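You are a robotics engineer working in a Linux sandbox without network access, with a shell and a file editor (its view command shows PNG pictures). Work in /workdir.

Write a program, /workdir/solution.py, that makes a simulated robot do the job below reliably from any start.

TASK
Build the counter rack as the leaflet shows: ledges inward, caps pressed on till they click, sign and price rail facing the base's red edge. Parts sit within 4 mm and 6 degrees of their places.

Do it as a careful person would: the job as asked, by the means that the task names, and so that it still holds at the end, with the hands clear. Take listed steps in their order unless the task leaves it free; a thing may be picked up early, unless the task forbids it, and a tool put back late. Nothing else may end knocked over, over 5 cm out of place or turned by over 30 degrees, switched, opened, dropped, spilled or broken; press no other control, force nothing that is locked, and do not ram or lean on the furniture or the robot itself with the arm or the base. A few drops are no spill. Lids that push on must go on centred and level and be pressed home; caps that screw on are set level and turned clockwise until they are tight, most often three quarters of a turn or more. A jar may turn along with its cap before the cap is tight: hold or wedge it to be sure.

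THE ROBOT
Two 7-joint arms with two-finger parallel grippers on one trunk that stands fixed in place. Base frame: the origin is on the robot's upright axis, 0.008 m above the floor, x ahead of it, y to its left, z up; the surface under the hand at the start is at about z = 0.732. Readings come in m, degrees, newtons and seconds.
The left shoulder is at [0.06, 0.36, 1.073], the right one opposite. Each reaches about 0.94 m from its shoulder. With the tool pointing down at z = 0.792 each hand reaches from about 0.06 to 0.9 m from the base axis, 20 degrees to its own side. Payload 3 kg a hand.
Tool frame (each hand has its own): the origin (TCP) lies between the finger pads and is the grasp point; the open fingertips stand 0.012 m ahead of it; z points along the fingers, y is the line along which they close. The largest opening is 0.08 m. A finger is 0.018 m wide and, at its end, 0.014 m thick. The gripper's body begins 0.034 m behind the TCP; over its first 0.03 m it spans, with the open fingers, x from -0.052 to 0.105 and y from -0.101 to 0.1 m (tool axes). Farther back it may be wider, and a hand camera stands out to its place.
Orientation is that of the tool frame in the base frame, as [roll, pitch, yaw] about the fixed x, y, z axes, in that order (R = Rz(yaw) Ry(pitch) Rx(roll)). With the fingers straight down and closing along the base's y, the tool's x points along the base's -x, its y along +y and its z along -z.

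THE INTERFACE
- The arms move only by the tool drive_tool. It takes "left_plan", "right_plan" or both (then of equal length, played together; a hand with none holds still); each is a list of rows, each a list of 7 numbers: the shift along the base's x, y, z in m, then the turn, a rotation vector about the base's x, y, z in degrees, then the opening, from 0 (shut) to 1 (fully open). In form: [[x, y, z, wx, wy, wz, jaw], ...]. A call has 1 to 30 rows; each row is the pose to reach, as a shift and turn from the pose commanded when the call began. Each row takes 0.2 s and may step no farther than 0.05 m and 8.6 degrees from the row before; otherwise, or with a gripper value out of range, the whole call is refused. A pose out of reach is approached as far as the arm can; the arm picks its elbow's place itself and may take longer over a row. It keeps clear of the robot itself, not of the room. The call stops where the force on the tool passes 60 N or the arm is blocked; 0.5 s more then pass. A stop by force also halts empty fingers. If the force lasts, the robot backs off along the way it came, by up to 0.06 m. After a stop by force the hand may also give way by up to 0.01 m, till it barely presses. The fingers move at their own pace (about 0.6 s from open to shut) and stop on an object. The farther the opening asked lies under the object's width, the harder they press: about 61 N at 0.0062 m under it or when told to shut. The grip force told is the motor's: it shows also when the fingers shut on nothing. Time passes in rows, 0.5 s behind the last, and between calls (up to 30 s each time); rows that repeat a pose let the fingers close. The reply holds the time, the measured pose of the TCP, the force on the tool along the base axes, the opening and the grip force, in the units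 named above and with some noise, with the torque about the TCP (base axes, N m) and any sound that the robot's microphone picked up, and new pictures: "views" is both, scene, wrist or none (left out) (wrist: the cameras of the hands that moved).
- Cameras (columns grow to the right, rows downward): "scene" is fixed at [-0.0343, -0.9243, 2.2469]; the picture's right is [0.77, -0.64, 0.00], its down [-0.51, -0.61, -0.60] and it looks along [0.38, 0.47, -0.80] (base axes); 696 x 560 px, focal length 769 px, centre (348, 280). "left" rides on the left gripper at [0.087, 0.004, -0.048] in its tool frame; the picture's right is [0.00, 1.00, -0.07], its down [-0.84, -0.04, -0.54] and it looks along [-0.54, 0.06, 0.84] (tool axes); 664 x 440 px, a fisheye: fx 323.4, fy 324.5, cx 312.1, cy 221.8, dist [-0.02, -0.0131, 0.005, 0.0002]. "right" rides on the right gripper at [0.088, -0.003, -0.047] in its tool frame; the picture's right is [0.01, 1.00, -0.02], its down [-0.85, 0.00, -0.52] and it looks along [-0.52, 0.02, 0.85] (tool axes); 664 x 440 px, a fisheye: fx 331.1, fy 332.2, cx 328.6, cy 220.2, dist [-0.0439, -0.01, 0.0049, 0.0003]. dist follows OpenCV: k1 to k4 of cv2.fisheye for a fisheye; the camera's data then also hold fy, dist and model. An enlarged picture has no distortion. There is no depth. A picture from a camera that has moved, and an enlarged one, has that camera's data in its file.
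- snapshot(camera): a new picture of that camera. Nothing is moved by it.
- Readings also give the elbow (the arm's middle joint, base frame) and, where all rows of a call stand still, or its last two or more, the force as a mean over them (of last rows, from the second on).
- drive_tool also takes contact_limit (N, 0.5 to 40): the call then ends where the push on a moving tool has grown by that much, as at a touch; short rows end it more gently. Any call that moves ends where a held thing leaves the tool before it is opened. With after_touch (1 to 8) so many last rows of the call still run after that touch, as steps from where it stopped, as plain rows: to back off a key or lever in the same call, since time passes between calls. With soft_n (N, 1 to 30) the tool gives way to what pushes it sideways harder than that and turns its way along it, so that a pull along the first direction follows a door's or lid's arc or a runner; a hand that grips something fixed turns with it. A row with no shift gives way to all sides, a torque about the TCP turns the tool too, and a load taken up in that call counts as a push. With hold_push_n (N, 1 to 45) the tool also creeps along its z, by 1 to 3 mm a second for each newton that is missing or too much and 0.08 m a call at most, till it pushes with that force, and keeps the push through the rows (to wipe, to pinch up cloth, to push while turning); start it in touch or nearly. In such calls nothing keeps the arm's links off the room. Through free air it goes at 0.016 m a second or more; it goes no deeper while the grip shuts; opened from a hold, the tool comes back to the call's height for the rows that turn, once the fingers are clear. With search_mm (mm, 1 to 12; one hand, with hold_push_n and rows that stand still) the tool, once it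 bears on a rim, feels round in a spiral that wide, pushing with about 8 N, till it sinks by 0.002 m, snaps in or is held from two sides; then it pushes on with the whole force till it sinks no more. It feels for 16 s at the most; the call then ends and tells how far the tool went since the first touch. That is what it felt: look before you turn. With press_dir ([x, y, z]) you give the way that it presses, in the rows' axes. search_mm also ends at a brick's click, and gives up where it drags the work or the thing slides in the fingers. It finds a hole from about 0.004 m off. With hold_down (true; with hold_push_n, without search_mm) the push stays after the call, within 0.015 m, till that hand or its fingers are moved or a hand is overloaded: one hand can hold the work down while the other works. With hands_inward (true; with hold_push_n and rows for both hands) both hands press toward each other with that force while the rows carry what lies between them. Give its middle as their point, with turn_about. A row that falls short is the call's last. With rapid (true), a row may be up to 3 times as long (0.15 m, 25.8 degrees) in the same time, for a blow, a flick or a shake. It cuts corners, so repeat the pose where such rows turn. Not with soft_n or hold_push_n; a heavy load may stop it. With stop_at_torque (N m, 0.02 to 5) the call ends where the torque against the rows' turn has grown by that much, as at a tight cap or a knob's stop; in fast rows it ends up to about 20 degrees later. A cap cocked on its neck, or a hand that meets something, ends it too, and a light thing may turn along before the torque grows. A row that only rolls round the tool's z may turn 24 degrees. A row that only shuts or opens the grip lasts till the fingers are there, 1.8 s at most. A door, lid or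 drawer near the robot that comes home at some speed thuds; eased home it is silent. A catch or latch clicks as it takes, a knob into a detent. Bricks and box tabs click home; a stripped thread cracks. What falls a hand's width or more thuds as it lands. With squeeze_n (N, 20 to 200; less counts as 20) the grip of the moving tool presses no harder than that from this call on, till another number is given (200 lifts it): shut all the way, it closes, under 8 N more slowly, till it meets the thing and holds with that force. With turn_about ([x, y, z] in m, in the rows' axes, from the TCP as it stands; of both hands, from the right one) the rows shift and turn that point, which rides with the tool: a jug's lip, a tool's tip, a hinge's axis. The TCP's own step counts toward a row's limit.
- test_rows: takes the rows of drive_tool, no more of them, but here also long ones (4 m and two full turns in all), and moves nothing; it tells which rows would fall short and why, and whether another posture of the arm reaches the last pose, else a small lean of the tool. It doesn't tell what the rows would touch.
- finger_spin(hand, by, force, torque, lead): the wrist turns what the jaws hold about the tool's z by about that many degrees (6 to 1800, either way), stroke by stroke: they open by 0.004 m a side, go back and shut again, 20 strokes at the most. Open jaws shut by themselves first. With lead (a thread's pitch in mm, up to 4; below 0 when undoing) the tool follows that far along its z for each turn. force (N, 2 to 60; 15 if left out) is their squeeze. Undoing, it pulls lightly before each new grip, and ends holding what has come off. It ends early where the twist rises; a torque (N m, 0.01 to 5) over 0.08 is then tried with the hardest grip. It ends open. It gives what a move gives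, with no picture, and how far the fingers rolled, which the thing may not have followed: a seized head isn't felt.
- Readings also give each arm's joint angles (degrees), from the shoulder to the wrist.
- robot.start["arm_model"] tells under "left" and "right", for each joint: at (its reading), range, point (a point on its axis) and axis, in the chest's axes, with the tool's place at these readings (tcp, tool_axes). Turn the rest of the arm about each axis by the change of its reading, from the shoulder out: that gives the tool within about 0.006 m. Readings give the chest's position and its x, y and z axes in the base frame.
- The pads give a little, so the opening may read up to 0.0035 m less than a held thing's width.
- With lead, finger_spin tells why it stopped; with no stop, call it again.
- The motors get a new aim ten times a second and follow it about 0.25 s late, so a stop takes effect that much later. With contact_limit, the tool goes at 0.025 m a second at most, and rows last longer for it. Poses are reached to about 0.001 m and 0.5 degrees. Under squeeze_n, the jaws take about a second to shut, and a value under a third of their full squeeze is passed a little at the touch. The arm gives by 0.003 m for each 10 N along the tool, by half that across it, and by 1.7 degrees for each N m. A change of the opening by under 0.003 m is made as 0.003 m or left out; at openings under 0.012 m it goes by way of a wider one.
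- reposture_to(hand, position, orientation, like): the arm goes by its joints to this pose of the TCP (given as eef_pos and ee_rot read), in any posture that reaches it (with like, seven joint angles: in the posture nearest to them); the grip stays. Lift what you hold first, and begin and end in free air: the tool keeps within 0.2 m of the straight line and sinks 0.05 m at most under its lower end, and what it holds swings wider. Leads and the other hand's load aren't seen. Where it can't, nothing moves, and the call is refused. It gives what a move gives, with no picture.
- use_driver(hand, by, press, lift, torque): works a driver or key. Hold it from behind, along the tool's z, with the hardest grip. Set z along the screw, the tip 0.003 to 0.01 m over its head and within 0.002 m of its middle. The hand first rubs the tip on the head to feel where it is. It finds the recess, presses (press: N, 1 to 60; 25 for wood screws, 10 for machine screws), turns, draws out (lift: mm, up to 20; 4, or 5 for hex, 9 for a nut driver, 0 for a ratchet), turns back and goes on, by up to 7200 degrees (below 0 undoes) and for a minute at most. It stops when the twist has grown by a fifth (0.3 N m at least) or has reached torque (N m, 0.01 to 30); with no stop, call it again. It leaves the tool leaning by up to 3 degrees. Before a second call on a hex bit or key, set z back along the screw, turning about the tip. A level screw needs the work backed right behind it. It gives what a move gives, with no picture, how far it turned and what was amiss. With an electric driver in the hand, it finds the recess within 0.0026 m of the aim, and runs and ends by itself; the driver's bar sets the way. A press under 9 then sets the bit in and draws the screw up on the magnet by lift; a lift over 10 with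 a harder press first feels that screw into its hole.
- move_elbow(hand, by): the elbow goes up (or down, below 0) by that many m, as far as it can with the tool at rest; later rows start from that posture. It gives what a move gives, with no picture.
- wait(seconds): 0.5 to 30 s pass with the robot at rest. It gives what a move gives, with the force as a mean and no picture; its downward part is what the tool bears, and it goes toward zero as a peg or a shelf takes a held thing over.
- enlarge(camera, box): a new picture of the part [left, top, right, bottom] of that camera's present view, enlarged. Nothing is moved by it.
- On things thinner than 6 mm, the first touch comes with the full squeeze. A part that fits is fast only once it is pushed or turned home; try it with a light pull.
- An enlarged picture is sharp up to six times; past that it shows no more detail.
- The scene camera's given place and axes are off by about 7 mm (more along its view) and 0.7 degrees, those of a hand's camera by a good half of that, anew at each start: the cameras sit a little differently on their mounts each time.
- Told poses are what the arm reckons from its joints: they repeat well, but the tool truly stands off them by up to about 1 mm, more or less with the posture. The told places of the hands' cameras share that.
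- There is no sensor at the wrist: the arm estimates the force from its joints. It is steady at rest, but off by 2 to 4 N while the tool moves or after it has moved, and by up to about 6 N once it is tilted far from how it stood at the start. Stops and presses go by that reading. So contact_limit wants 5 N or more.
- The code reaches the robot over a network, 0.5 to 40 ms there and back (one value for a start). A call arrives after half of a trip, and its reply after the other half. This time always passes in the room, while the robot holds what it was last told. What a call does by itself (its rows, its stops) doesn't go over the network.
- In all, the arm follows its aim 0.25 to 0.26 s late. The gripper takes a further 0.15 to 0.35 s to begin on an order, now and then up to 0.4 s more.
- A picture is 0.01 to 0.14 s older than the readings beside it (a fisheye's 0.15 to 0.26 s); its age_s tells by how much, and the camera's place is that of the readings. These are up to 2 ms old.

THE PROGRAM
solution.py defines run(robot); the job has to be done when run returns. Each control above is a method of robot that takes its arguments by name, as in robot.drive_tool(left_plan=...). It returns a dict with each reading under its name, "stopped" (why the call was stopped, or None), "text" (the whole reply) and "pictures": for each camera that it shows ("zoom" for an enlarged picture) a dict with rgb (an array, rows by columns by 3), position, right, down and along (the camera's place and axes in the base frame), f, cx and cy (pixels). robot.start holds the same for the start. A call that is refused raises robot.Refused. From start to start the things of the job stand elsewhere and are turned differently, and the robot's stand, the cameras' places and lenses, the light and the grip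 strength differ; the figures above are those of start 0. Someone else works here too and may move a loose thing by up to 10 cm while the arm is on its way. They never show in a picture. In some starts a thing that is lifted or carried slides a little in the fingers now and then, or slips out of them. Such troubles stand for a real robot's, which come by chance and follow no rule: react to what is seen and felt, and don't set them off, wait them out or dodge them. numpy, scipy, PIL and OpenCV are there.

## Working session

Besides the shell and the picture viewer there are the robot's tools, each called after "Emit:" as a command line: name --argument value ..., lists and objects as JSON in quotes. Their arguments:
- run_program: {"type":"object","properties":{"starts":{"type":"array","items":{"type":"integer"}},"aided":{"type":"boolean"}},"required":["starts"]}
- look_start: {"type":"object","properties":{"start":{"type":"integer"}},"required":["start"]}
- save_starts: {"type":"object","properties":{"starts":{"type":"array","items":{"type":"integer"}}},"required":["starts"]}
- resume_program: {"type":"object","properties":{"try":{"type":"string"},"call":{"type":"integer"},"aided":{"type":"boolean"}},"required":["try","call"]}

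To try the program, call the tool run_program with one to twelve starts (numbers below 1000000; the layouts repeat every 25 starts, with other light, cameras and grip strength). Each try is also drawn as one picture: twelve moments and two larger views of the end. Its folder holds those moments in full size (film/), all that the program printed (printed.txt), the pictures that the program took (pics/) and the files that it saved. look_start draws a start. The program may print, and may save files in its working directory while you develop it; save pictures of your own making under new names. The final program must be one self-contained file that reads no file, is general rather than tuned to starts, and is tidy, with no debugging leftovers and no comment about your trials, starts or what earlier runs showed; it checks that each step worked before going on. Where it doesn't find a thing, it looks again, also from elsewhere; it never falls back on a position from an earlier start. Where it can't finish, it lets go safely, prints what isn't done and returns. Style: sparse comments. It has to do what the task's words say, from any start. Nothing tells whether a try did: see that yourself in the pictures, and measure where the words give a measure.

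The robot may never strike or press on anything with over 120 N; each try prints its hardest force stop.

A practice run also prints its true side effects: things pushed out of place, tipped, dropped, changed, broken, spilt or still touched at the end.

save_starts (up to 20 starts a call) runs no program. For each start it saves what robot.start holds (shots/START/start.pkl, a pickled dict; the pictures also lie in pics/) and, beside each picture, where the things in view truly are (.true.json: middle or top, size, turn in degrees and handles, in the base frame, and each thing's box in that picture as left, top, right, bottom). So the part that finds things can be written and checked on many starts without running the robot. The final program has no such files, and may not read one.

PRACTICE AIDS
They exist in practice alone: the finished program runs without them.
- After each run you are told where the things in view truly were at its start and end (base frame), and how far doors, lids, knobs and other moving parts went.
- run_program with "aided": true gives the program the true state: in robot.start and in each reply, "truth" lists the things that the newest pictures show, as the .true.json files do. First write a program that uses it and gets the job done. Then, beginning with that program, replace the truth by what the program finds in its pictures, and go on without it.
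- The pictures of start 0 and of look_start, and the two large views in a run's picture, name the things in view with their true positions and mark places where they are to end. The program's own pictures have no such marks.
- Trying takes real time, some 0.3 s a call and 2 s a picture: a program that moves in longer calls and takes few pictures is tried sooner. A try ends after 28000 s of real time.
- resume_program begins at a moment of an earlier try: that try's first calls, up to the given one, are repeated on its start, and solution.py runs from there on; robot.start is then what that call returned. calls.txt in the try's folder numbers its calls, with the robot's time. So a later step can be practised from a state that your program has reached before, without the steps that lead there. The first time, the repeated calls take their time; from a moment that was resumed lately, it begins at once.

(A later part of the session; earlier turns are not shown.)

```bash
cd /workdir; cat dev/p.sh; grep -n "" runs/058_start349/printed.txt | awk -F'[][/]' '$2>=490 && $2<=760' | cut -c1-200 | head -90
```

```text
# sh dev/p.sh 017_0 from to [t]: printed lines between two call numbers (t: trace too)
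d=runs/$(echo $1 | sed 's/_/_start/')
( awk -F'[[/]' -v a=$2 -v b=$3 '$2>=a && $2<=b {print $2, $0}' $d/printed.txt | grep -v seated; [ -n "$4" ] && awk -v a=$2 -v b=$3 '$1>=a && $1<=b {$2="";$3="";$4="";print $1,$0}' $d/trace.txt ) | sort -s -n -k1,1 | cut -d' ' -f2- | cut -c1-${W:-140}
186:[490/106]    track 0.75 0.82 [ 0.46 -0.  ] 0.02 0.04
187:[492/106]    leg 2 [ 0.02 -0.09  0.31] [-0.21 -0.05  0.07] [0.3 0.8 1.7]
188:[497/108]    seated lower rear beam 0.93 [-0.39  0.06  0.46] [-0.71  0.08 -0.15] True tilt 0.7
189:[497/108]    costs [[0.0], [0.0]]
190:[497/108] take board left [0.66 0.38 0.75] 0 [ 0.    0.   28.13] [ 0.  0. -1.]
191:[506/109]    jogged 0.2 0.24 [-18.72   4.57]
192:[506/109]    confirm board 0.2 [0.59 0.55] 1.25
193:[506/109] Setback: a board is not where it was
194:[519/113]    hunt board 0.84 0.55 [0.69 0.42 0.75] 0 low 0.0
195:[528/116]    hunt board 0.84 0.67 [0.69 0.42 0.75] 0 low -0.2
196:[528/116]    confirm board 0.89 [0.13 0.14] 0.01
197:[528/116]    confirm price rail 0.94 [0.08 0.21] 0.02
198:[528/116]    confirm sign 0.82 [ 0.42 -0.28] 0.59
199:[548/120]    rack 0.73 [-0.2  -0.09] 0.12
200:[548/120]    seated lower front beam 0.95 [-0.01 -0.05  0.56] [-0.43  0.1  -0.09] True tilt 0.4
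201:[548/120]    seated lower rear beam 0.91 [-0.29  0.22  0.37] [ 0.28 -0.18 -0.09] True tilt 0.3
202:[548/120]    seated lower left beam 0.93 [ 0.78 -0.44  0.29] [ 0.23  0.37 -0.02] True tilt 0.4
203:[548/120]    seated lower right beam 0.84 [-0.05 -0.27  0.02] [-0.   -0.23  0.09] True tilt 0.2
204:[548/120]    seated post 4 0.82 [-0.02  0.31 -0.02] [ 0.36 -0.24 -0.39] True tilt 0.4
205:[548/120]    seated post 3 0.84 [ 0.6  -0.49 -0.42] [ 0.05 -0.17 -0.23] True tilt 0.2
206:[548/120]    seated post 2 0.84 [ 0.49  0.42 -0.47] [ 0.05 -0.08 -0.14] True tilt 0.1
207:[548/120]    seated post 1 0.8 [-0.32 -0.33 -0.26] [-0.15 -0.12 -0.14] True tilt 0.2
208:[548/120]    costs [[0.0], [0.0]]
209:[548/120] take board left [0.69 0.42 0.75] 0 [ 0.    0.   28.13] [ 0.  0. -1.]
210:[557/121]    jogged 0.74 0.74 [ 0.39 -0.61]
211:[557/121]    confirm board 0.74 [0.31 0.15] 0.26
212:[560/121]    width 11.0 11.5
213:[561/121] mount lower board left
214:[562/121]   HEARD ['heard: thud']
215:[562/121] Setback: a board slipped out of the fingers
216:[576/125]    hunt board 0.84 0.56 [0.69 0.4  0.75] 0 low -0.1
217:[585/128]    hunt board 0.86 0.66 [0.69 0.4  0.75] 0 low 0.0
218:[585/128]    confirm board 0.88 [-0.02  0.05] 0.01
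219:[585/128]    confirm price rail 0.95 [-0.17  0.03] 0.02
220:[585/128]    confirm sign 0.9 [-0.4  -0.02] 0.49
221:[606/132]    rack 0.82 [-0.02  0.03] 0.01
222:[606/132]    seated lower front beam 0.95 [-0.16 -0.15 -0.03] [-0.42  0.08 -0.11] True tilt 0.4
223:[606/132]    seated lower rear beam 0.91 [-0.38  0.17 -0.  ] [ 0.41 -0.21 -0.08] True tilt 0.5
224:[606/132]    seated lower left beam 0.95 [ 0.68 -0.41  0.24] [0.14 0.32 0.  ] True tilt 0.4
225:[606/132]    seated lower right beam 0.88 [ 0.03 -0.33 -0.01] [ 0.12 -0.34  0.08] True tilt 0.4
226:[606/132]    seated post 4 0.84 [-0.    0.44 -0.06] [ 0.37 -0.23  0.13] True tilt 0.4
227:[606/132]    seated post 3 0.85 [ 0.34 -0.41 -0.43] [ 0.07 -0.15 -0.04] True tilt 0.2
228:[606/132]    seated post 2 0.87 [ 0.14  0.27 -0.4 ] [ 0.04 -0.01  0.14] True tilt 0.0
229:[606/132]    seated post 1 0.85 [-0.43 -0.12 -0.26] [-0.04 -0.05 -0.07] True tilt 0.1
230:[606/132]    costs [[0.0], [0.0]]
231:[606/132] take board left [0.69 0.4  0.75] 0 [ 0.    0.   28.13] [ 0.  0. -1.]
232:[615/133]    jogged 0.72 0.75 [-0.19  0.67]
233:[615/133]    confirm board 0.72 [-0.05 -0.42] 0.34
234:[618/133]    width 11.0 11.5
235:[619/133] mount lower board left
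236:[620/133] Setback: a board slipped out of the fingers
237:[634/137]    hunt board 0.85 0.55 [0.69 0.39 0.75] 1 low -0.9
238:[643/140]    hunt board 0.85 0.67 [0.69 0.4  0.75] 0 low 0.2
239:[643/140]    confirm board 0.85 [ 0.26 -0.03] 0.02
240:[643/140]    confirm price rail 0.95 [0.07 0.07] 0.02
241:[643/140]    confirm sign 0.91 [0.07 0.35] 0.05
242:[661/144]    rack 0.82 [-0.28  0.09] 0.01
243:[661/144]    seated lower front beam 0.93 [0.09 0.06 0.61] [-0.39  0.1  -0.1 ] True tilt 0.4
244:[661/144]    seated lower rear beam 0.9 [-0.43  0.17  0.48] [ 0.45 -0.16 -0.1 ] True tilt 0.5
245:[661/144]    seated lower left beam 0.92 [ 0.58 -0.36  0.29] [ 0.18  0.28 -0.01] True tilt 0.3
246:[661/144]    seated lower right beam 0.88 [-0.   -0.36  0.13] [-0.05 -0.24  0.11] True tilt 0.2
247:[661/144]    seated post 4 0.81 [0.25 0.51 0.07] [ 0.36 -0.3  -0.46] True tilt 0.5
248:[661/144]    seated post 3 0.85 [ 0.33 -0.24 -0.21] [ 0.08 -0.17 -0.21] True tilt 0.2
249:[661/144]    seated post 2 0.81 [ 0.51  0.31 -0.34] [ 0.07 -0.18 -0.09] True tilt 0.2
250:[661/144]    seated post 1 0.83 [-0.33 -0.3  -0.04] [-0.07 -0.04 -0.15] True tilt 0.1
251:[661/144]    costs [[0.5], [0.5]]
252:[661/144] take board left [0.69 0.4  0.75] 0 [  0.   -17.99  28.02] [-0.   -0.17 -0.98]
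253:[670/145]    jogged 0.61 0.72 [-0.02  1.02]
254:[670/145]    confirm board 0.61 [-0.01 -1.07] 0.05
255:[673/145]    width 11.5 11.5
256:[674/145] mount lower board left
257:[675/145] Setback: a board slipped out of the fingers
258:[692/149]    hunt board 0.82 0.51 [0.69 0.4  0.75] 0 low 0.2
259:[701/152]    hunt board 0.79 0.62 [0.69 0.4  0.75] 1 low -0.6
260:[701/152]    jogged 0.79 0.79 [-0.16  0.17]
261:[701/152]    confirm board 0.79 [-0.16  0.16] 0.16
262:[701/152]    confirm price rail 0.95 [ 0.06 -0.13] 0.01
263:[701/152]    confirm sign 0.94 [-0.18 -0.23] 0.08
264:[721/156]    rack 0.82 [ 0.18 -0.08] 0.01
265:[721/156]    seated lower front beam 0.95 [0.08 0.05 0.36] [-0.41  0.1  -0.09] True tilt 0.4
266:[721/156]    seated lower rear beam 0.92 [-0.37  0.21  0.48] [ 0.47 -0.1  -0.14] True tilt 0.5
267:[721/156]    seated lower left beam 0.93 [ 0.7  -0.29  0.38] [ 0.23  0.42 -0.05] True tilt 0.5
268:[721/156]    seated lower right beam 0.84 [ 0.18 -0.47 -0.11] [ 0.09 -0.19  0.11] True tilt 0.2
269:[721/156]    seated post 4 0.83 [0.32 0.65 0.13] [ 0.37 -0.26 -0.12] True tilt 0.5
270:[721/156]    seated post 3 0.85 [ 0.29 -0.07 -0.25] [ 0.1  -0.17 -0.16] True tilt 0.2
271:[721/156]    seated post 2 0.82 [ 0.3   0.21 -0.69] [ 0.06 -0.09  0.49] True tilt 0.1
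272:[721/156]    seated post 1 0.81 [-0.44 -0.37 -0.22] [-0.11 -0.02 -0.17] True tilt 0.1
273:[721/156]    costs [[0.5], [0.5]]
274:[721/156] take board left [0.69 0.4  0.75] 1 [-0.   17.99 28.02] [ 0.    0.17 -0.98]
275:[731/157]    jogged 0.62 0.68 [-0.09 -2.26]
```

```bash
cd /workdir && wc -l src/*; cat final.sh; cat mk.sh; cat dev/opts.py; cat src/j_job.py
```

```text
   225 src/a_core.py
   358 src/b_fit.py
   227 src/c_find.py
   109 src/c_fine.py
   159 src/c_hunt.py
   257 src/d_arm.py
   320 src/e_plan.py
   112 src/f_rack.py
   290 src/g_cell.py
   410 src/h_handle.py
   307 src/j_job.py
  2774 total
cat src/*.py | grep -v '#D$' > solution.py && python3 -c "import solution"
cat src/*.py dev/restore.py dev/debug.py dev/opts.py > solution.py && python3 -c "import solution"


# ---------------------------------------------------------------- the job

PATIENCE = 75


def footprint(points):
    return cv2.convexHull(np.float32(points[:, :2] / MM))


def cross(a, b):
    return cv2.intersectConvexConvex(a, b)[0] > 0


class Job(Fitter):
    def __init__(self, robot):
        super().__init__(robot)
        self.sited, self.doubtful, self.cleared = False, False, set()

    @property
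    def misses(self):
        return sum(len(arm.misses) for arm in self.arms)

    @property
    def dear(self):
        """The cost from which a change of grip is better than going straight to the seat."""
        return 9 + MISSED * self.misses

    def forget_misses(self):
        for arm in self.arms:
            arm.misses.clear()

    def strays(self):
        """The loose things that have tumbled or lie on the rack, the topmost first."""
        base = footprint(self.rack.base.corners)
        found = [thing for thing in self.loose if tilt_of(thing.pose) > 8 or cross(footprint(thing.corners), base)]
        return sorted(found, key=lambda thing: -thing.centre[2])

    def covers_others(self, thing):
        return any(cross(footprint(thing.corners), footprint(other.corners))
                   for other in [self.rack.base, *self.loose] if other is not thing)

    def places_aside(self, arm, thing, hold):
        for rest in sorted(thing.kind.resting_poses(), key=lambda T: -T[2, :3] @ thing.pose[2, :3])[:3]:
            yield from self.handy_places(arm, thing, hold, rest[:3, :3])

    def set_down_somewhere(self, arm, places):
        """Sets the held thing down at the first of the places that it has a way to; False if there is none."""
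        room, tried = self.room(), []
        for place in places:
            if all(np.any(np.greater(apart(place, other), (0.03, 20))) for other in tried):
                if room.route(arm, arm.aim, raised(place, 0.04) @ inv(arm.grip)):
                    self.set_down(arm, place)
                    return True
                tried.append(place)
            if len(tried) > 12:
                break
        return False

    def take_away(self, thing):
        """Takes a thing that is in the way, if a hand can and has room to put it aside."""
        for arm in self.arms[::1 if thing.kind in (BOARD, RAIL, SIGN) else -1]:
            _, grasp = best_grasp(self.source(arm, thing, all_grasps(thing)))
            if grasp and next(self.places_aside(arm, thing, grasp), None) is not None:
                self.take(arm, thing, grasp)
                self.cleared.add(thing)
                return True
        return False

    def lift_neighbour(self, thing):
        """Takes away a loose thing that keeps the fingers from this one; False if none does."""
        arm, gap, space = self.nearer_arm(thing.centre), Room([thing]).gap, thing.radius + 0.02
        close = [other for other in self.loose if other is not thing and not other.in_stand and gap(other) < AMPLE]
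        _, grasp = best_grasp(self.source(arm, thing, all_grasps(thing), self.room(*close)))
        self.reserved[1:] = [thing.centre + box(space, space, 0.0)]
        return bool(grasp) and any(map(self.take_away, sorted(close, key=gap)))

    def remoteness(self, centre):
        """What it costs the hands to build the rack there."""
        return sum((max(0, np.linalg.norm((centre - arm.shoulder)[:2]) - easy) / 0.02) ** 2
                   for arm, easy in zip(self.arms, (0.72, 0.685)))

    def plan_site(self):
        """Where to slide the base so that both hands reach it: its poses on the way and the ground it covers."""
        base, best = self.rack.base, (np.inf,)
        outline = base.world(box(0.103, 0.148, 0.0))
        others = [(thing.kind, footprint(thing.corners)) for thing in self.besides(*self.rack.things)]
        for x, y, bent in itertools.product(np.arange(0.56, 0.75, 0.005), np.arange(-0.12, 0.15, 0.005), (0, 1)):
            move = np.append((x, y) - base.pose[:2, 3], 0)
            cost = self.remoteness(base.pose[:3, 3] + move) + np.linalg.norm(move) + 2 * abs(move[1]) + 0.1 * bent
            if cost < best[0] and self.bench.margin(outline + move).min() > 0:
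                moves = [0 * move, move * (1, 1 - bent, 1), move]
                ground = [np.vstack([base.corners + a, outline + b]) for a, b in zip(moves, moves[1:])]
                cost += sum({LONG: 1, SHORT: 1, CAP: 0.7, BOARD: 3}.get(kind, np.inf) for kind, hull in others
                            if any(cross(hull, footprint(points)) for points in ground))
                if cost < best[0]:
                    best = cost, [pose(at=m) @ base.pose for m in moves], ground
        if best[0] == np.inf:
            self.palette = None
            raise Trouble("the base can't be brought within reach")
        return best[1:]

    def slide_base(self, way):
        base, room = self.rack.base, self.room(*self.rack.things)
        for arm in self.arms:
            grasps = [grasp for grasp in grasps_for(BASE, self.scale)
                      if arm.side * base.pose[1, :3] @ grasp.tool[:3, 3] > 0]
            _, grasp = best_grasp(self.source(arm, base, grasps), Station(room, arm, grasps, carrying(grasps, way)))
            if grasp:
                self.seize(arm, base, grasp)
        stops = [raised(way[0], 4 * MM), *(raised(T, 4 * MM) for T in way[1:]), way[-1]]
        moves = filled_in([way[0], *stops], 7 * MM) @ inv(way[0])
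        holders = [arm for arm in self.arms if not arm.jaw]
        base.lost = True
        if not holders or drive_arms(self.robot, {arm: moves @ arm.aim for arm in holders}):
            raise Trouble("the base does not slide")
        base.lost = False
        self.relocate(base, moves[-1] @ base.pose)
        for arm in holders:
            arm.let_go()
            arm.go(raised(arm.aim, 0.04))
            arm.lookout = None
        self.check_rack(2)

    def prepare_site(self):
        """Clears the base's way and the space round it, and then slides it within reach of both hands."""
        base = self.rack.base
        way, ground = self.plan_site()
        self.planned = finished_rack(base.moved(way[-1])).things[:-2]
        self.reserved = [self.planned[0].world(box((-0.2, 0.11), 0.17, 0.0)), *ground]
        print('base',base.pose[:2,3],[T[:2,3] for T in way[1:]],round(self.remoteness(way[-1][:3,3]),1))  #D
        for thing in self.strays() + sorted(self.loose, key=lambda thing: (-thing.radius, thing.centre[1])):
            in_way = any(cross(footprint(thing.corners), footprint(points)) for points in ground)
            if (in_way or self.shut_in(thing)) and self.take_away(thing) or in_way and self.draw_clear(thing):
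                return
            if in_way:
                self.forget_misses()
                raise Trouble(f"a {thing.kind.name} can't be cleared out of the base's way")
        self.slide_base(way)
        self.sited, self.reserved = apart(base.pose, way[-1])[0] < 0.012, self.reserved[:1]

    def shut_in(self, thing):
        """Whether the thing is better taken now, as the rack would crowd it or pen it in at the bench's edge."""
        if np.linalg.norm(thing.centre - self.planned[0].centre) > 0.35 or thing.kind is POST or self.misses >= FUTILE:
            return False
        behind, aside, _ = self.planned[0].local(thing.centre)
        if behind < -0.09 and abs(aside) < 0.07 + thing.radius and not self.sited and thing not in self.cleared:
            return True
        arm, grasps = self.nearer_arm(thing.centre), all_grasps(thing)
        built_in = [self.rack.base, *(post for post in self.things if post.kind is POST)]
        rooms = self.room(), self.room(*built_in), self.room(*built_in, parts=self.planned)
        now, free, hemmed = (best_grasp(self.source(arm, thing, grasps, room))[0] for room in rooms)
        return hemmed > max(now, free + (20 if thing in self.cleared else 2.5))

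    def fetch(self, seats):
        """Takes the next part, after any that has strayed or is about to be shut in."""
        kind = seats[0].kind
        due = [thing for thing in self.loose if thing.kind is kind]
        if kind is POST and any(self.shut_in(thing) and self.take_away(thing) for thing in self.loose):
            return
        for thing in self.strays():
            if thing in due and (plan := self.choose([thing], seats)):
                break
            if self.covers_others(thing) and self.take_away(thing):
                return
        else:
            plan = self.choose(due, seats)
        if kind in (SIGN, RAIL) and due[0].in_stand and (not plan or plan[2].cost > 1.4) and self.draw_stand():
            return
        if plan:
            arm, thing, grasp, seats = plan
            self.take(arm, thing, grasp)
            self.deliver(arm, seats)
        elif not any(self.lift_neighbour(thing) or self.work_free(thing) for thing in due if not thing.in_stand):
            for thing in due:
                thing.lost = True
            self.forget_misses()
            raise Trouble(f"no hand can take a {kind.name}")

    def choose(self, things, seats):
        """Which part to take, and how: arm, thing, grasp and the seats that it is meant for."""
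        plans, grasps = {}, all_grasps(things[0]) if len(things) == 1 else grasps_for(seats[0].kind, self.scale)
        for arm in self.arms:
            sources = [self.source(arm, thing, grasps) for thing in things]
            for target, seat, _ in self.targets(arm, grasps, seats):
                for i, source in enumerate(sources):
                    cost, grasp = best_grasp(target, source)
                    if cost < plans.get((i, seats.index(seat)), [np.inf])[0]:
                        plans[i, seats.index(seat)] = cost, arm, things[i], grasp, [seat]
        costs = [[plans.get((i, j), [99])[0] for j in range(len(seats))] for i in range(len(things))]
        print('   costs',np.round(costs,1).tolist())  #D
        chosen = [plans[pair] for pair in zip(*linear_sum_assignment(costs)) if plans.get(pair, [np.inf])[0] < self.dear]
        if chosen:
            return min(chosen, key=lambda plan: np.linalg.norm(plan[2].centre - plan[1].shoulder))[1:]
        plans = [(*self.plan_detour(arm, thing, seats), seats) for arm in self.arms for thing in things]
        cost, *plan = min(plans, key=first)
        return plan if cost < np.inf else None

    def plan_detour(self, arm, thing, seats):
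        """Cost and way to take a thing that has to change its grip before it can be mounted."""
        best = np.inf, arm, thing, None
        source = self.source(arm, thing, all_grasps(thing))
        for _ in range(25):
            cost, grasp = best_grasp(source)
            if cost >= best[0]:
                break
            cost += 0 if from_above(grasp) else min(self.plan_passing(arm, grasp, seats)[0], 30)
            best = min(best, (cost, arm, thing, grasp), key=first)
            source.shun(hover(thing, grasp, 0), np.inf)
        return best

    def deliver(self, arm, seats):
        """Mounts the held thing, or changes the grip on it, or puts it aside if it isn't due."""
        thing = arm.held
        if self.sited and seats and thing.kind is seats[0].kind:
            cost, seat, symmetry = min(((best_grasp(target)[0], seat, symmetry) for target, seat, symmetry
                                        in self.targets(arm, [arm.hold], seats, 1.2 * MM)), key=first)
            if cost < np.inf and arm.balks < 2:
                return self.mount(arm, seat, symmetry)
            if from_above(arm.hold) and self.set_down_somewhere(arm, self.places_to_regrip(arm, seats)):
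                return
            if arm.balks < 4 and self.pass_over(arm, seats):
                return
        if not self.set_down_somewhere(arm, self.places_aside(arm, thing, arm.hold)):
            raise Trouble(f"there is no room to put a {thing.kind.name} down")

    def places_to_regrip(self, arm, seats):
        """Places to stand the held thing on, from which a hand can take it straight to a seat."""
        thing, grasps = arm.held, grasps_for(arm.held.kind, self.scale)
        targets = [target for taker in self.arms for target, _, _ in self.targets(taker, grasps, seats)]
        targets, tried = [target for target in targets if best_grasp(target)[1]], []
        for place in self.handy_places(arm, thing, arm.hold, np.eye(3), (0.06, 0.035, 0.021)):
            if all(np.any(np.greater(apart(place, other), (0.03, 40))) for other in tried):
                tried.append(place)
                stood = thing.moved(place)
                sources = {taker: self.source(taker, stood, grasps, self.room(parts=[stood])) for taker in self.arms}
                if any(best_grasp(target, sources[target.arm])[0] < min(best_grasp(target)[0] + 2, self.dear - 0.5)
                       for target in targets):
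                    yield place

    def step(self):
        """Does what the state of the work calls for next."""
        holder = next((arm for arm in self.arms if arm.held), None)
        for arm in self.arms:
            if not arm.held and not arm.jaw:
                arm.let_go()
        if not self.palette:
            self.survey()
        elif self.lost:
            self.search(max(self.lost, key=lambda thing: thing.radius))
        elif self.doubtful:
            self.check_rack(4 if self.rack.things[1:] else 2)
            self.doubtful = False
            if self.sited and not self.rack.things[1:]:
                self.sited = apart(self.rack.base.pose, self.planned[0].pose)[0] < 0.015
        elif holder:
            self.deliver(holder, self.rack.open_seats())
        elif not self.sited:
            self.prepare_site()
        else:
            self.fetch(self.rack.open_seats())

    def build(self):
        """Works till the rack is complete and looked over, or till it makes no more headway."""
        headway, patience = 0, PATIENCE
        while patience > 0 and all(thing.vain_searches < 8 for thing in self.lost):
            patience -= 1
            try:
                if not self.palette or self.rack.open_seats() or self.lost:
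                    self.step()
                else:
                    self.check_rack(4)
                    if self.rack.sign.tilt < 5:
                        return True
                    self.straighten(self.rack.sign)
            except Exception as trouble:
                print(f"Setback: {trouble}")
                if not isinstance(trouble,Trouble): print(__import__('traceback').format_exc()[-900:])  #D
                self.doubtful, patience = bool(self.palette), patience - 2
            if self.rack and len(self.rack.things) + self.sited > headway:
                headway, patience = len(self.rack.things) + self.sited, PATIENCE
                self.forget_misses()
        return False

    def withdraw(self):
        for arm in sorted(self.arms, key=lambda arm: not arm.held):
            try:
                if arm.held:
                    self.deliver(arm, [])
                elif not arm.jaw:
                    arm.let_go()
                self.park(arm)
            except (Trouble, self.robot.Refused) as trouble:
                print(f"Setback: {trouble}")


def run(robot):
    job = Job(robot)
    done = job.build()
    job.withdraw()
    if done:
        print("The rack is built.")
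    elif job.rack:
        print("Not done:", ", ".join(seat.name for seat in job.rack.seats if not seat.thing) or "the last check")
    else:
        print("Not done: the whole rack, as its parts were not found")
```

```bash
cd /workdir && for r in "557 563" "616 621" "671 676" "731 745"; do W=200 sh dev/p.sh 058_349 $r t; echo; done; ls runs/058_start349; sed -n '560,563p' runs/058_start349/calls.txt | cut -c1-400
```

```text
[557/121]    jogged 0.74 0.74 [ 0.39 -0.61]
[557/121]    confirm board 0.74 [0.31 0.15] 0.26
558    left [0.6866, 0.4213, 0.7957] [-0.5, 1.3, -1.5] 0.024
559    left [0.6868, 0.4219, 0.7719] [-1.3, 2.5, -0.6] 0.024
[560/121]    width 11.0 11.5
560    left [0.6869, 0.422, 0.7719] [-1.7, 2.7, -0.3] 0.011
[561/121] mount lower board left
561    left [0.6867, 0.4219, 0.8066] [0.3, 1.6, -1.5] 0.011
[562/121]   HEARD ['heard: thud']
[562/121] Setback: a board slipped out of the fingers
562    left [0.6882, 0.4015, 0.9768] [-0.5, 1.8, -1.1] 0.0 heard: thud stopped in row 7 (left hand): the held thing left the tool; the commanded pose is now the measured one
563    left [0.6882, 0.4014, 0.9769] [-0.6, 1.7, -1.0] 0.013

616    left [0.6897, 0.4011, 0.7946] [-0.4, 1.7, 0.2] 0.0245
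617    left [0.6903, 0.4012, 0.7714] [-1.5, 1.8, -0.9] 0.0245
[618/133]    width 11.0 11.5
618    left [0.6903, 0.4012, 0.7714] [-1.3, 1.8, 0.0] 0.011
[619/133] mount lower board left
619    left [0.6902, 0.401, 0.8055] [-0.3, 2.1, -2.3] 0.011
[620/133] Setback: a board slipped out of the fingers
620    left [0.6904, 0.3877, 0.9227] [0.7, 3.5, -1.3] 0.0 stopped in row 5 (left hand): the held thing left the tool; the commanded pose is now the measured one
621    left [0.6905, 0.3874, 0.9223] [-0.9, 3.6, -1.3] 0.013

671    left [0.6904, 0.412, 0.7956] [1.1, 2.3, -2.6] 0.0247
672    left [0.6902, 0.4118, 0.7716] [2.0, 0.8, 0.1] 0.0247
[673/145]    width 11.5 11.5
673    left [0.6902, 0.4117, 0.7714] [2.1, 1.1, 0.1] 0.0115
[674/145] mount lower board left
674    left [0.6904, 0.4114, 0.8061] [0.6, 0.8, -3.8] 0.0115
[675/145] Setback: a board slipped out of the fingers
675    left [0.6911, 0.4021, 0.8964] [1.7, 0.7, -1.4] 0.0 stopped in row 4 (left hand): the held thing left the tool; the commanded pose is now the measured one
676    left [0.6913, 0.402, 0.8966] [1.6, 1.2, -1.4] 0.013

[731/157]    jogged 0.62 0.68 [-0.09 -2.26]
[731/157]    confirm board 0.62 [0.1  1.53] 0.04
732    left [0.6917, 0.3824, 0.7957] [-1.0, 0.1, 0.3] 0.0247
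733    left [0.6918, 0.3839, 0.7956] [-2.3, 0.5, -1.8] 0.0247
734    left [0.691, 0.3841, 0.7715] [-2.4, 0.9, 0.9] 0.0247
[735/157]    width 11.0 11.5
735    left [0.6911, 0.3841, 0.7717] [-2.2, 2.5, 1.3] 0.011
[736/157] mount lower board left
736    left [0.6907, 0.3836, 0.8062] [0.6, 2.7, -1.8] 0.011
737    left [0.6921, 0.3633, 0.9767] [-1.1, 2.6, -1.3] 0.011
738    left [0.6647, 0.1697, 0.979] [-1.4, 2.2, -2.9] 0.011
739    left [0.6648, 0.1698, 0.9787] [-1.4, 2.3, -3.0] 0.011 left hand out of reach, approached as far as the arm can: row 1
740    left [0.6376, -0.0239, 0.9806] [-1.0, 1.6, -0.9] 0.011
741    left [0.6375, -0.0244, 0.9814] [2.7, 3.2, -2.1] 0.011 left hand out of reach, approached as far as the arm can: row 1
742    right [0.4017, -0.401, 1.1488] [0.1, 0.1, 0.2] 0.0799
743    right [0.4017, -0.4011, 1.1487] [-0.9, 0.6, 0.8] 0.0799 right hand out of reach, approached as far as the arm can: row 1
744    right [0.4226, -0.2532, 1.1978] [-2.3, -0.9, 0.9] 0.0799
745    right [0.4227, -0.2533, 1.1978] [-2.3, -1.2, 0.6] 0.0799

calls.txt
film
film.png
log.pkl
log1.pkl
log2.pkl
pics
printed.txt
solution.py
trace.txt
560 887.8 s drive_tool
561 889.7 s drive_tool
562 892.4 s drive_tool
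563 893.6 s drive_tool
```

```bash
cd /workdir && cat src/h_handle.py
```

```text
# ---------------------------------------------------------------- handling

DRAWN = 36 * MM


class Fitter(Cell):
    """Takes, passes, sets down and mounts parts."""

    def __init__(self, robot):
        super().__init__(robot)
        self.reserved, self.planned = [], []
        self.ways_to_free = [self.uncover, self.draw_clear]

    @property
    def on_stand(self):
        """The stand of the sign, and what still sits on it."""
        return [thing for thing in self.things if thing.kind is SIGN_STAND or thing.kind is not POST and thing.in_stand]

    def shift_stand(self, move, pusher):
        for thing in self.on_stand:
            if thing is not pusher:
                thing.pose = pose(at=move) @ thing.pose

    def source(self, arm, thing, grasps, room=None):
        tools = [[hover(thing, grasp, by) for by in (0.04, 0)] for grasp in grasps]
        station = Station(room or self.room(), arm, grasps, tools)
        station.effort[station.effort >= FUTILE * MISSED] = np.inf
        return station

    def targets(self, arm, grasps, seats, leeway=0.0):
        room, barred = self.room(), [undercuts(seats[0].kind, grasp) for grasp in grasps]
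        for seat, symmetry in itertools.product(seats, seats[0].kind.symmetries):
            target = Station(room, arm, grasps, carrying(grasps, seat.way(symmetry)), leeway)
            target.effort[np.flatnonzero(barred)] = np.inf
            yield target, seat, symmetry

    def look_again(self, arm, thing, within):
        """Makes sure that the thing still stands as the plan took it to."""
        expected = thing.pose
        if not self.confirm([self.glance(arm, thing.corners)], thing):
            thing.lost = True
            raise Trouble(f"a {thing.kind.name} is not where it was")
        if np.any(np.greater(apart(thing.pose, expected), (within, within / MM))):
            raise Trouble(f"a {thing.kind.name} stands otherwise than it seemed")

    def seize(self, arm, thing, grasp):
        """Shuts the fingers on the thing, after a last look at it."""
        with arm.attempt(hover(thing, grasp, 0)):
            self.travel(arm, hover(thing, grasp, 0.04))
            self.look_again(arm, thing, 6 * MM)
            roomy = self.room().finger_gap(hover(thing, grasp, 2 * MM), opening(grasp.width, True)) > 2.9 * MM
            arm.jaw = opening(grasp.width, roomy)
            arm.go(hover(thing, grasp, 0.024))
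            arm.trim(0.7 * MM)
            if arm.reaches(hover(thing, grasp, -0.8 * MM * (tilt_of(thing.pose) > 8)), 5 * MM):
                arm.set_jaw(0.0)
                print('   width %.1f %.1f'%(arm.width*1e3,grasp.width*1e3))  #D
                if max(MM, 0.6 * grasp.width - 3 * MM) < arm.width < grasp.width + 4.5 * MM:
                    return
                arm.set_jaw(opening(max(grasp.width, arm.width)))
            thing.lost = True
            arm.go(hover(thing, grasp, 0.04))
            raise Trouble(f"the fingers missed a {thing.kind.name}")

    def way_out(self, arm, lift):
        """Tool poses that lift what was just seized, after drawing it out from under anything that overhangs it."""
        room = self.room()

        def least_gap(*moves):
            way = filled_in([pose(at=move) @ arm.aim for move in moves], 5 * MM)
            return min(room.arm_gap(arm, T) for T in way)

        if not arm.held.in_stand and least_gap(0.3 * lift, lift, lift + 0.06 * EZ) < 0:
            for length, up, yaw in itertools.product(np.arange(0.01, 0.16, 0.015), (0.1, 0.4), range(0, 360, 20)):
                out = length * turn(EZ, yaw)[:3, 0]
                moves = up * lift, up * lift + out, lift + out
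                if least_gap(*moves[:2]) > -0.5 * MM and least_gap(0.4 * lift + out, 0.2 * EZ + out) > 6 * MM:
                    return [pose(at=move) @ arm.aim for move in moves]
        return [pose(at=lift) @ arm.aim]

    def take(self, arm, thing, grasp):
        print('take',thing.kind.name,arm.hand,thing.centre,round(tilt_of(thing.pose)),grasp.tool[:3,3]*1e3,grasp.tool[:3,2])  #D
        self.seize(arm, thing, grasp)
        thing.taken_from = thing.pose
        lift = (hover(thing, grasp, 0.035) - hover(thing, grasp, 0))[:3, 3]
        arm.take_hold(thing, grasp)
        if thing in self.on_stand:
            # A leaning grip swings the thing's foot aside, and its stand follows part of the way.
            self.shift_stand(0.65 * (arm.pose @ arm.grip - thing.pose)[:3, 3] * (1, 1, 0), thing)
        arm.go(*self.way_out(arm, lift), step=8 * MM)
        if tilt_of(thing.taken_from) > 8:
            self.check_grip(arm, [self.glance(arm, thing.corners)], rolled=True)

    def rake(self, arm, thing, move, riders, grasps):
        """Draws a thing along with the fingertips, and with it the riders; False if the hand has no room for it."""
        way = [raised(thing.pose, 0.05), thing.pose, pose(at=move + 3.5 * MM * unit(move)) @ thing.pose]
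        _, hook = best_grasp(Station(self.room(thing), arm, grasps, carrying(grasps, way[:2])),
                             Station(self.room(*riders), arm, grasps, carrying(grasps, way[1:])))
        if not hook:
            return False
        ((above, hooked, drawn),) = carrying([hook], way)
        print('rake',thing.kind.name,move*1e3,hooked[:3,3],hooked[:3,2],hooked[:3,0],round(hook.cost,1))  #D
        with arm.attempt(hooked):
            arm.open_wide()
            self.travel(arm, above)
            self.look_again(arm, thing, 3 * MM)
            arm.set_jaw(opening(hook.width))
            arm.trim()
            arm.reaches(hooked)
            if apart(arm.pose, hooked)[0] > 7 * MM:
                arm.go(above, step=0.012)
                raise Trouble(f"the fingertips don't get behind the {thing.kind.name}")
            arm.go(hooked)
            arm.reaches(drawn, 2 * MM, 35 if thing.kind is BASE else 18)
            for rider in riders:
                rider.pose = pose(at=move) @ rider.pose
            arm.go(pose(at=-2 * MM * unit(move)) @ arm.aim, raised(arm.aim, 0.05), step=0.012)
            self.look_again(arm, thing, 0.015)
        return True

    def can_slide(self, thing, move):
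        room = Room(self.besides(*self.riders(thing)))
        way = filled_in([raised(thing.pose, 2 * MM), pose(at=move + 2 * MM * EZ) @ thing.pose], 4 * MM)
        gaps = [room.gap(thing.moved(T)) for T in way]
        return min(gaps) >= min(gaps[0] - 0.5 * MM, 2 * MM) and self.bench.margin(thing.centre + move) > 0.02

    def draw_clear(self, thing):
        """Draws a thing that no hand can take to where one can, or else toward open bench; False if there is no way to."""
        arm, grasps = self.nearer_arm(thing.centre), all_grasps(thing)

        def drawback(move):
            drawn = thing.moved(pose(at=move) @ thing.pose)
            cost, _ = best_grasp(self.source(arm, drawn, grasps, self.room(thing, parts=[drawn])))
            along = abs(unit(move) @ thing.pose[:3, :3] @ thing.kind.length)
            askew = along * np.sqrt(abs(1 - along ** 2))
            return min(cost, 14) + 8 * askew + 40 * np.linalg.norm((arm.shoulder + 0.62 * EX - drawn.centre)[:2])

        moves = [length * turn(EZ, yaw)[:3, 0] for length in (0.07, 0.04, 0.02) for yaw in range(0, 360, 15)]
        return any(self.rake(arm, thing, move, [thing], hooks(thing, move))
                   for move in sorted((move for move in moves if self.can_slide(thing, move)), key=drawback))

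    def uncover(self, thing):
        """Pushes the rack a little aside from a thing that has fallen behind it; False if there is no way to."""
        base, nearer = self.rack.base, self.nearer_arm(thing.centre)
        behind, aside, _ = base.local(thing.centre)
        for arm in (nearer, self.other(nearer)) if behind > 0.08 and abs(aside) < 0.2 else []:
            away = -arm.side * base.pose[:3, 1]
            if -0.02 < (base.centre - self.planned[0].centre) @ away < 0.14 and self.can_slide(base, 0.06 * away):
                if self.rake(arm, base, 0.06 * away, self.rack.things, shoves(base, arm.side)):
                    return True
        return False

    def work_free(self, thing):
        """Makes room to take a thing, by turns in either way; False if there is none."""
        self.ways_to_free.reverse()
        return any(way(thing) for way in self.ways_to_free)

    def draw_stand(self):
        """Draws the stand of the sign a little nearer, by the price rail in it; False if it can come no nearer."""
        riders, room = self.on_stand, Room(self.besides(*self.on_stand))
        for rail in (thing for thing in riders if thing.kind is RAIL):
            arm = self.nearer_arm(rail.centre)
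            inward = unit(rail.pose[:3, 1] * rail.local(arm.shoulder)[1] * (1, 1, 0))
            for length in np.arange(DRAWN - (rail.pose - rail.home)[:3, 3] @ inward, 0.012, -4 * MM):
                if all(room.gap(rider.moved(pose(at=length * inward) @ rider.pose)) > 3 * MM for rider in riders):
                    goal = rail.centre + length * inward
                    if not self.rake(arm, rail, length * inward, riders, hooks(rail, inward, 0.045, [0])):
                        break
                    self.shift_stand(inward * ((rail.centre - goal) @ inward), rail)
                    return True
        return False

    def check_grip(self, arm, views, rolled=False):
        """Measures how the thing sits between the fingers; True if it has slid."""
        thing, tool, others = arm.held, arm.pose, self.besides(arm.held)
        play, corners = 0.4 * len(views) ** 2, thing.corners
        worth, best = best_fit(views, [thing.moved(thing.pose), *misturned(thing)], 3 * (play, 0.25), others, 2.5 * MM, tool)
        each = [support([view], [best], others) for view in views]
        if min(each) < 0.8:
            guesses = [thing.moved(tool @ shift(x * MM, 0, z * MM) @ turn(EY, pitch) @ arm.grip)
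                       for x, z, pitch in itertools.product((-6, 0, 6), (0, 5), range(-15, 16, 5))]
            if rolled:
                guesses += [thing.turned(thing.kind.length, roll) for roll in range(-60, 61, 15)]
            play = 3 if rolled else 0.25
            for guess in guesses:
                fit_pose(views, guess, (4, play, 4, 2 * play, 4, play), others, 4 * MM, tool)
            slid_worth, slid = likeliest(views, [best, *filter(arm.pinches, guesses)], others)
            gains = np.subtract([support([view], [slid], others) for view in views], each)
            if slid_worth > worth + 0.1: print('   slid',round(worth,2),round(slid_worth,2),gains)  #D
            if slid_worth > worth + 0.1 and gains.mean() > 0.08 and gains[0] > (0.05 if thing.kind is CAP else -0.05):
                worth, best = slid_worth, slid
        D=inv(tool)@best.pose@inv(arm.grip);print('   grip %.2f'%worth,np.array(each),D[:3,3]*1e3,np.degrees(rotvec(D[:3,:3])))  #D
        if worth > CLEAR:
            arm.grip, thing.pose = inv(tool) @ best.pose, best.pose
        return np.abs(thing.corners - corners).max() > 2 * MM

    def line_up(self, arm):
        """Measures the rack against the hand, and returns the pictures."""
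        near, far = self.watch(arm, np.vstack([self.rack.corners, arm.held.corners]))
        before=self.rack.base.pose;aim=far.pose  #D
        worth = self.rack.track([near], self.things, 2.5 * MM)
        self.rack.register(far, self.things)
        print('   track %.2f %.2f'%(worth,support([far],self.rack.things[:5],self.things)),(self.rack.base.pose-before)[:2,3]*1e3,round(apart(self.rack.base.pose,before)[1],2),round(apart(aim,far.pose)[1],2))  #D
        if max(worth, support([far], self.rack.things[:5], self.things)) < CLEAR:
            raise Trouble("the rack has moved")
        self.rack.take_up_play([near, far], self.things)
        return [near, far]

    def advance(self, arm, seat, symmetry, k, passed):
        """Lines the held thing up and brings it along one leg of the seat's way."""
        beside, between = (k == n and seat.steps[1][0] != 0 for n in (1, 2))
        for nudge in (0, 1.5, -1.5) if beside else (0, 0):
            views = self.line_up(arm)
            if not between and self.check_grip(arm, views) and beside:
                # Down here the posts hide too much of a beam to tell how it has slid.
                arm.go(passed[0])
                self.check_grip(arm, self.line_up(arm))
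            (tools,) = carrying([arm.hold], seat.way(shift(x=nudge * MM) @ symmetry))
            target = Station(self.room(), arm, [arm.hold], [tools], (1.5 + abs(nudge) + between) * MM)
            if apart(arm.aim, tools[k])[1] > 45 or not best_grasp(target)[1]:
                raise Trouble(f"the {seat.name} does not lie in the fingers as planned")
            arm.go(tools[k])
            arm.trim(0.4 * MM if beside else 0.6 * MM)
            passed[k:], force = [tools[k]], arm.force
            # The force reading drifts, so a first touch may be false.
            arrived = arm.reaches(tools[k + 1]) or arm.reaches(tools[k + 1])
            if not arrived: print('   touch',k,nudge,arm.force,(arm.pose-tools[k+1])[:3,3]*1e3)  #D
            D=inv(seat.way(symmetry)[k+1])@arm.held.pose;print('   leg',k,D[:3,3]*1e3,np.degrees(rotvec(D[:3,:3])),arm.force)  #D
            if arrived and not (beside and np.linalg.norm((arm.force - force)[:2]) > 7):
                arm.grip = arm.grip @ shift(x=-nudge * MM)
                return
            arm.go(tools[k], step=0.012)
        raise Trouble(f"the {seat.name} does not go in")

    def press_home(self, arm):
        """Presses down, harder and harder, till a click is heard; False if it jams instead."""
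        top = arm.aim
        for _ in range(23):
            sunk = (top - arm.pose)[2, 3]
            if arm.heard_click or arm.force[2] > 52 or sunk > 8 * MM or arm.drive([raised(arm.aim, -2.5 * MM)]):
                break
        print('   pressed',arm.heard_click,arm.force,(top-arm.pose)[2,3]*1e3)  #D
        arm.go(raised(top, min(0.5 * MM - sunk, 0)), step=6 * MM)
        return arm.heard_click or sunk > 4 * MM

    def press_with_tips(self, arm, cap):
        """Presses on the middle of a cap that has slid in the grip, with the lowest edge of the shut fingers."""
        edge = 9 * MM * np.clip(10 * arm.aim[2, 0], -1, 1)
        tool = pose(arm.aim[:3, :3], cap.frame(z=17)[:3, 3]) @ shift(edge, 0, -12 * MM)
        arm.set_jaw(0.0)
        arm.go(raised(tool, 0.012))
        if arm.reaches(tool, 2 * MM):
            self.press_home(arm)
        arm.go(raised(tool, 0.04))
        arm.open_wide()

    def mount(self, arm, seat, symmetry):
        thing, passed = arm.held, []
        print('mount',seat.name,arm.hand)  #D
        (tools,) = carrying([arm.hold], seat.way(symmetry))
        with arm.attempt(tools[-1]):
            self.travel(arm, tools[0])
            arm.heard = ""
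            try:
                for k in range(len(tools) - 1):
                    self.advance(arm, seat, symmetry, k, passed)
                if thing.kind is CAP and not self.press_home(arm):
                    raise Trouble(f"the {seat.name} jams")
                arm.let_go()
                seat.thing, thing.pose = thing, seat.place() @ symmetry
            finally:
                arm.go(*passed[::-1], step=0.012)
        if thing.kind is CAP and not arm.heard_click:
            seat.thing, thing.lost = None, True
            self.press_with_tips(arm, thing)
            if not arm.heard_click:
                raise Trouble(f"the {seat.name} does not click")
            seat.thing, thing.lost = thing, False
        near, far = self.watch(arm, self.rack.corners)
        self.rack.register(far, self.things)
        if not self.check_seat([near, far], seat):
            raise Trouble(f"the {seat.name} may not sit right")

    def straighten(self, seat):
        """Pushes a sign that has tipped forward on its beam back with one finger, and lets it settle slowly."""
        grasps, room = square_grasps(seat.kind, self.scale), self.room(seat.thing)
        way = [seat.place() @ shift(0, y * MM, z * MM) for y, z in ((0, 45), (0, 0), (13.5, 0), (5.5, 0))]
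        _, grasp, arm = min(((*best_grasp(Station(room, arm, grasps, carrying(grasps, way), MM)), arm)
                             for arm in self.arms), key=first)
        if not grasp:
            raise Trouble(f"no hand reaches the {seat.name}")
        ((above, around, pushed, eased),) = carrying([grasp], way)
        print('straighten',arm.hand,grasp.tool[:3,3]*1e3)  #D
        with arm.attempt(eased):
            arm.jaw = grasp.width + 16 * MM
            self.travel(arm, above)
            arm.trim()
            if arm.reaches(around):
                arm.reaches(pushed, MM)
                arm.go(eased, step=0.3 * MM)
            arm.go(around, above, step=6 * MM)

    def meeting_spots(self):
        """Points in the air over the bench for passing things, each with a cost."""
        base, spots = self.rack.base, []
        for x, y, z in itertools.product((0.56, 0.64), (-0.24, -0.12, 0, 0.12, 0.24), (0.2, 0.33)):
            spot = np.array([x, y, self.bench.level + z])
            over_rack = np.all(np.abs(base.local(spot)[:2]) < (0.14, 0.19))
            if self.bench.margin(spot) > 0.05 and (z > 0.3 or not over_rack):
                spots.append((spot, over_rack + z))
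        return spots

    def plan_passing(self, giver, hold, seats):
        """Cost, the other hand's grasp and where they can meet; a grasp that can mount the thing comes first."""
        taker = self.other(giver)
        grasps = square_grasps(seats[0].kind, self.scale)
        meeting = Meeting(self.meeting_spots(), giver, hold, taker, grasps)
        cost, grasp = min((best_grasp(target, meeting) for target, _, _ in self.targets(taker, grasps, seats)), key=first)
        if not grasp:
            cost, grasp = best_grasp(meeting)
            cost += 10
        return cost, grasp, meeting

    def pass_over(self, giver, seats):
        """Passes the held thing to the other hand; False if the hands have no way to meet."""
        taker, thing, room = self.other(giver), giver.held, self.room()
        _, grasp, meeting = self.plan_passing(giver, giver.hold, seats)
        for _, place in meeting.ranked(grasp) if grasp else []:
            tools = place @ inv(giver.grip), place @ grasp.tool
            if (room.arm_gap(giver, tools[0]) >= AMPLE and room.arm_gap(taker, tools[1]) >= AMPLE
                    and Room(giver.limbs(tools[0])).hand_gap(taker, tools[1]) >= AMPLE
                    and Room(taker.limbs(tools[1])).hand_gap(giver, tools[0]) >= AMPLE):
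                break
        else:
            return False
        print('pass',place[:3,3],tools[0][:3,2],tools[1][:3,2],grasp.tool[:3,3]*1e3)  #D
        self.park(taker)
        self.follow(giver, tools[0])
        taker.jaw = opening(grasp.width, True)
        self.follow(taker, tools[1] @ shift(z=-0.05))
        self.check_grip(giver, self.look_together(giver, thing.corners), rolled=True)
        tool = thing.pose @ grasp.tool
        taker.go(tool @ shift(z=-0.03))
        taker.trim()
        if taker.reaches(tool):
            taker.set_jaw(0.0)
        print('   width %.1f %.1f'%(taker.width*1e3,grasp.width*1e3),taker.force)  #D
        leaver = taker
        if not taker.jaw and abs(taker.width - grasp.width) < 3 * MM:
            taker.take_hold(thing, grasp)
            leaver = giver
        leaver.let_go()
        leaver.go(leaver.aim @ shift(z=-0.05), step=0.012)
        self.park(leaver)
        if leaver is taker:
            giver.balks += 2
            raise Trouble(f"the other hand missed the {thing.kind.name}")
        return True

    def free_places(self, thing, attitude, clearance):
        """Poses for the thing on bare bench, those close to other things and to the thing itself first."""
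        chart = Chart(*IN_REACH, 2 * MM)
        free = np.ones(chart.shape, np.uint8)
        for points in [*self.reserved, *(other.corners for other in self.besides(thing))]:
            cv2.fillConvexPoly(free, cv2.convexHull(np.int32(chart.pixel(points).round())), 0)
        space = ndimage.distance_transform_edt(np.pad(free, 1))[1:-1, 1:-1] * chart.step
        space = np.float32(np.minimum(space, self.bench.margin(chart.xy)))
        spots, places, costs = chart.xy[::4, ::4], [], []
        spots = spots[space[::4, ::4] >= min(clearance, space[::4, ::4].max())]
        for yaw in range(0, 360, 15):
            T = turn(EZ, yaw) @ pose(attitude)
            outline = thing.moved(T).world(np.vstack([thing.kind.skin[::25], thing.kind.corners]))
            gaps = sample(space, chart.pixel(spots[:, None] + outline[:, :2]))
            cost = 6 * gaps.mean(1) + np.linalg.norm(spots - thing.pose[:2, 3], axis=1) + 3e-4 * apart(T, thing.pose)[1]
            cost += 0.5 * ramp(self.bench.margin(spots), 0.09, 0.02) ** 2
            bare = gaps.min(1) > clearance
            places += [pose(T[:3, :3], (*spot, self.bench.level - outline[:, 2].min())) for spot in spots[bare]]
            costs += list(cost[bare])
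        return np.reshape(places, (-1, 4, 4))[np.argsort(costs)]

    def handy_places(self, arm, thing, hold, attitude, clearances=(0.021,)):
        """The free places where the hand can set the thing down, and take it again once the rack stands."""
        room = self.room(thing, parts=self.planned)
        for clearance in clearances:
            places = self.free_places(thing, attitude, clearance)
            tools = np.stack([raised(places, 0.04), places], axis=1) @ inv(hold.grip)
            reach = np.linalg.norm(places[:, :2, 3] - arm.shoulder[:2], axis=1)
            easy = np.flatnonzero((reach < 0.77) & (arm.strain(tools[:, 1]) < 0.9))
            if len(easy):
                bare = Station(Room([], self.bench), arm, [hold], tools[easy[:1]], 2 * MM).crowding(0)
                for k in sorted(easy[::len(easy) // 3000 + 1], key=lambda k: reach[k] > 0.7) if bare < np.inf else []:
                    if best_grasp(Station(room, arm, [hold], tools[[k]], 2 * MM * (bare > 0)))[0] < hold.cost + bare + 3:
                        yield places[k]

    def set_down(self, arm, place):
        thing = arm.held
        print('set down',thing.kind.name,place[:2,3],round(tilt_of(place)))  #D
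        with arm.attempt(place @ inv(arm.grip)):
            self.travel(arm, raised(place, 0.04) @ inv(arm.grip))
        self.check_grip(arm, [self.glance(arm, thing.corners)])
        arm.reaches(raised(place, 6 * MM) @ inv(arm.grip), 5 * MM)
        arm.reaches(raised(place, -0.5 * MM) @ inv(arm.grip), 2 * MM)
        arm.let_go()
        arm.go(raised(arm.aim, 0.04), step=0.012)
        thing.pose = place
        if not self.confirm([self.glance(arm, thing.corners)], thing):
            thing.lost = True
            raise Trouble(f"a {thing.kind.name} did not stay as it was set down")
```

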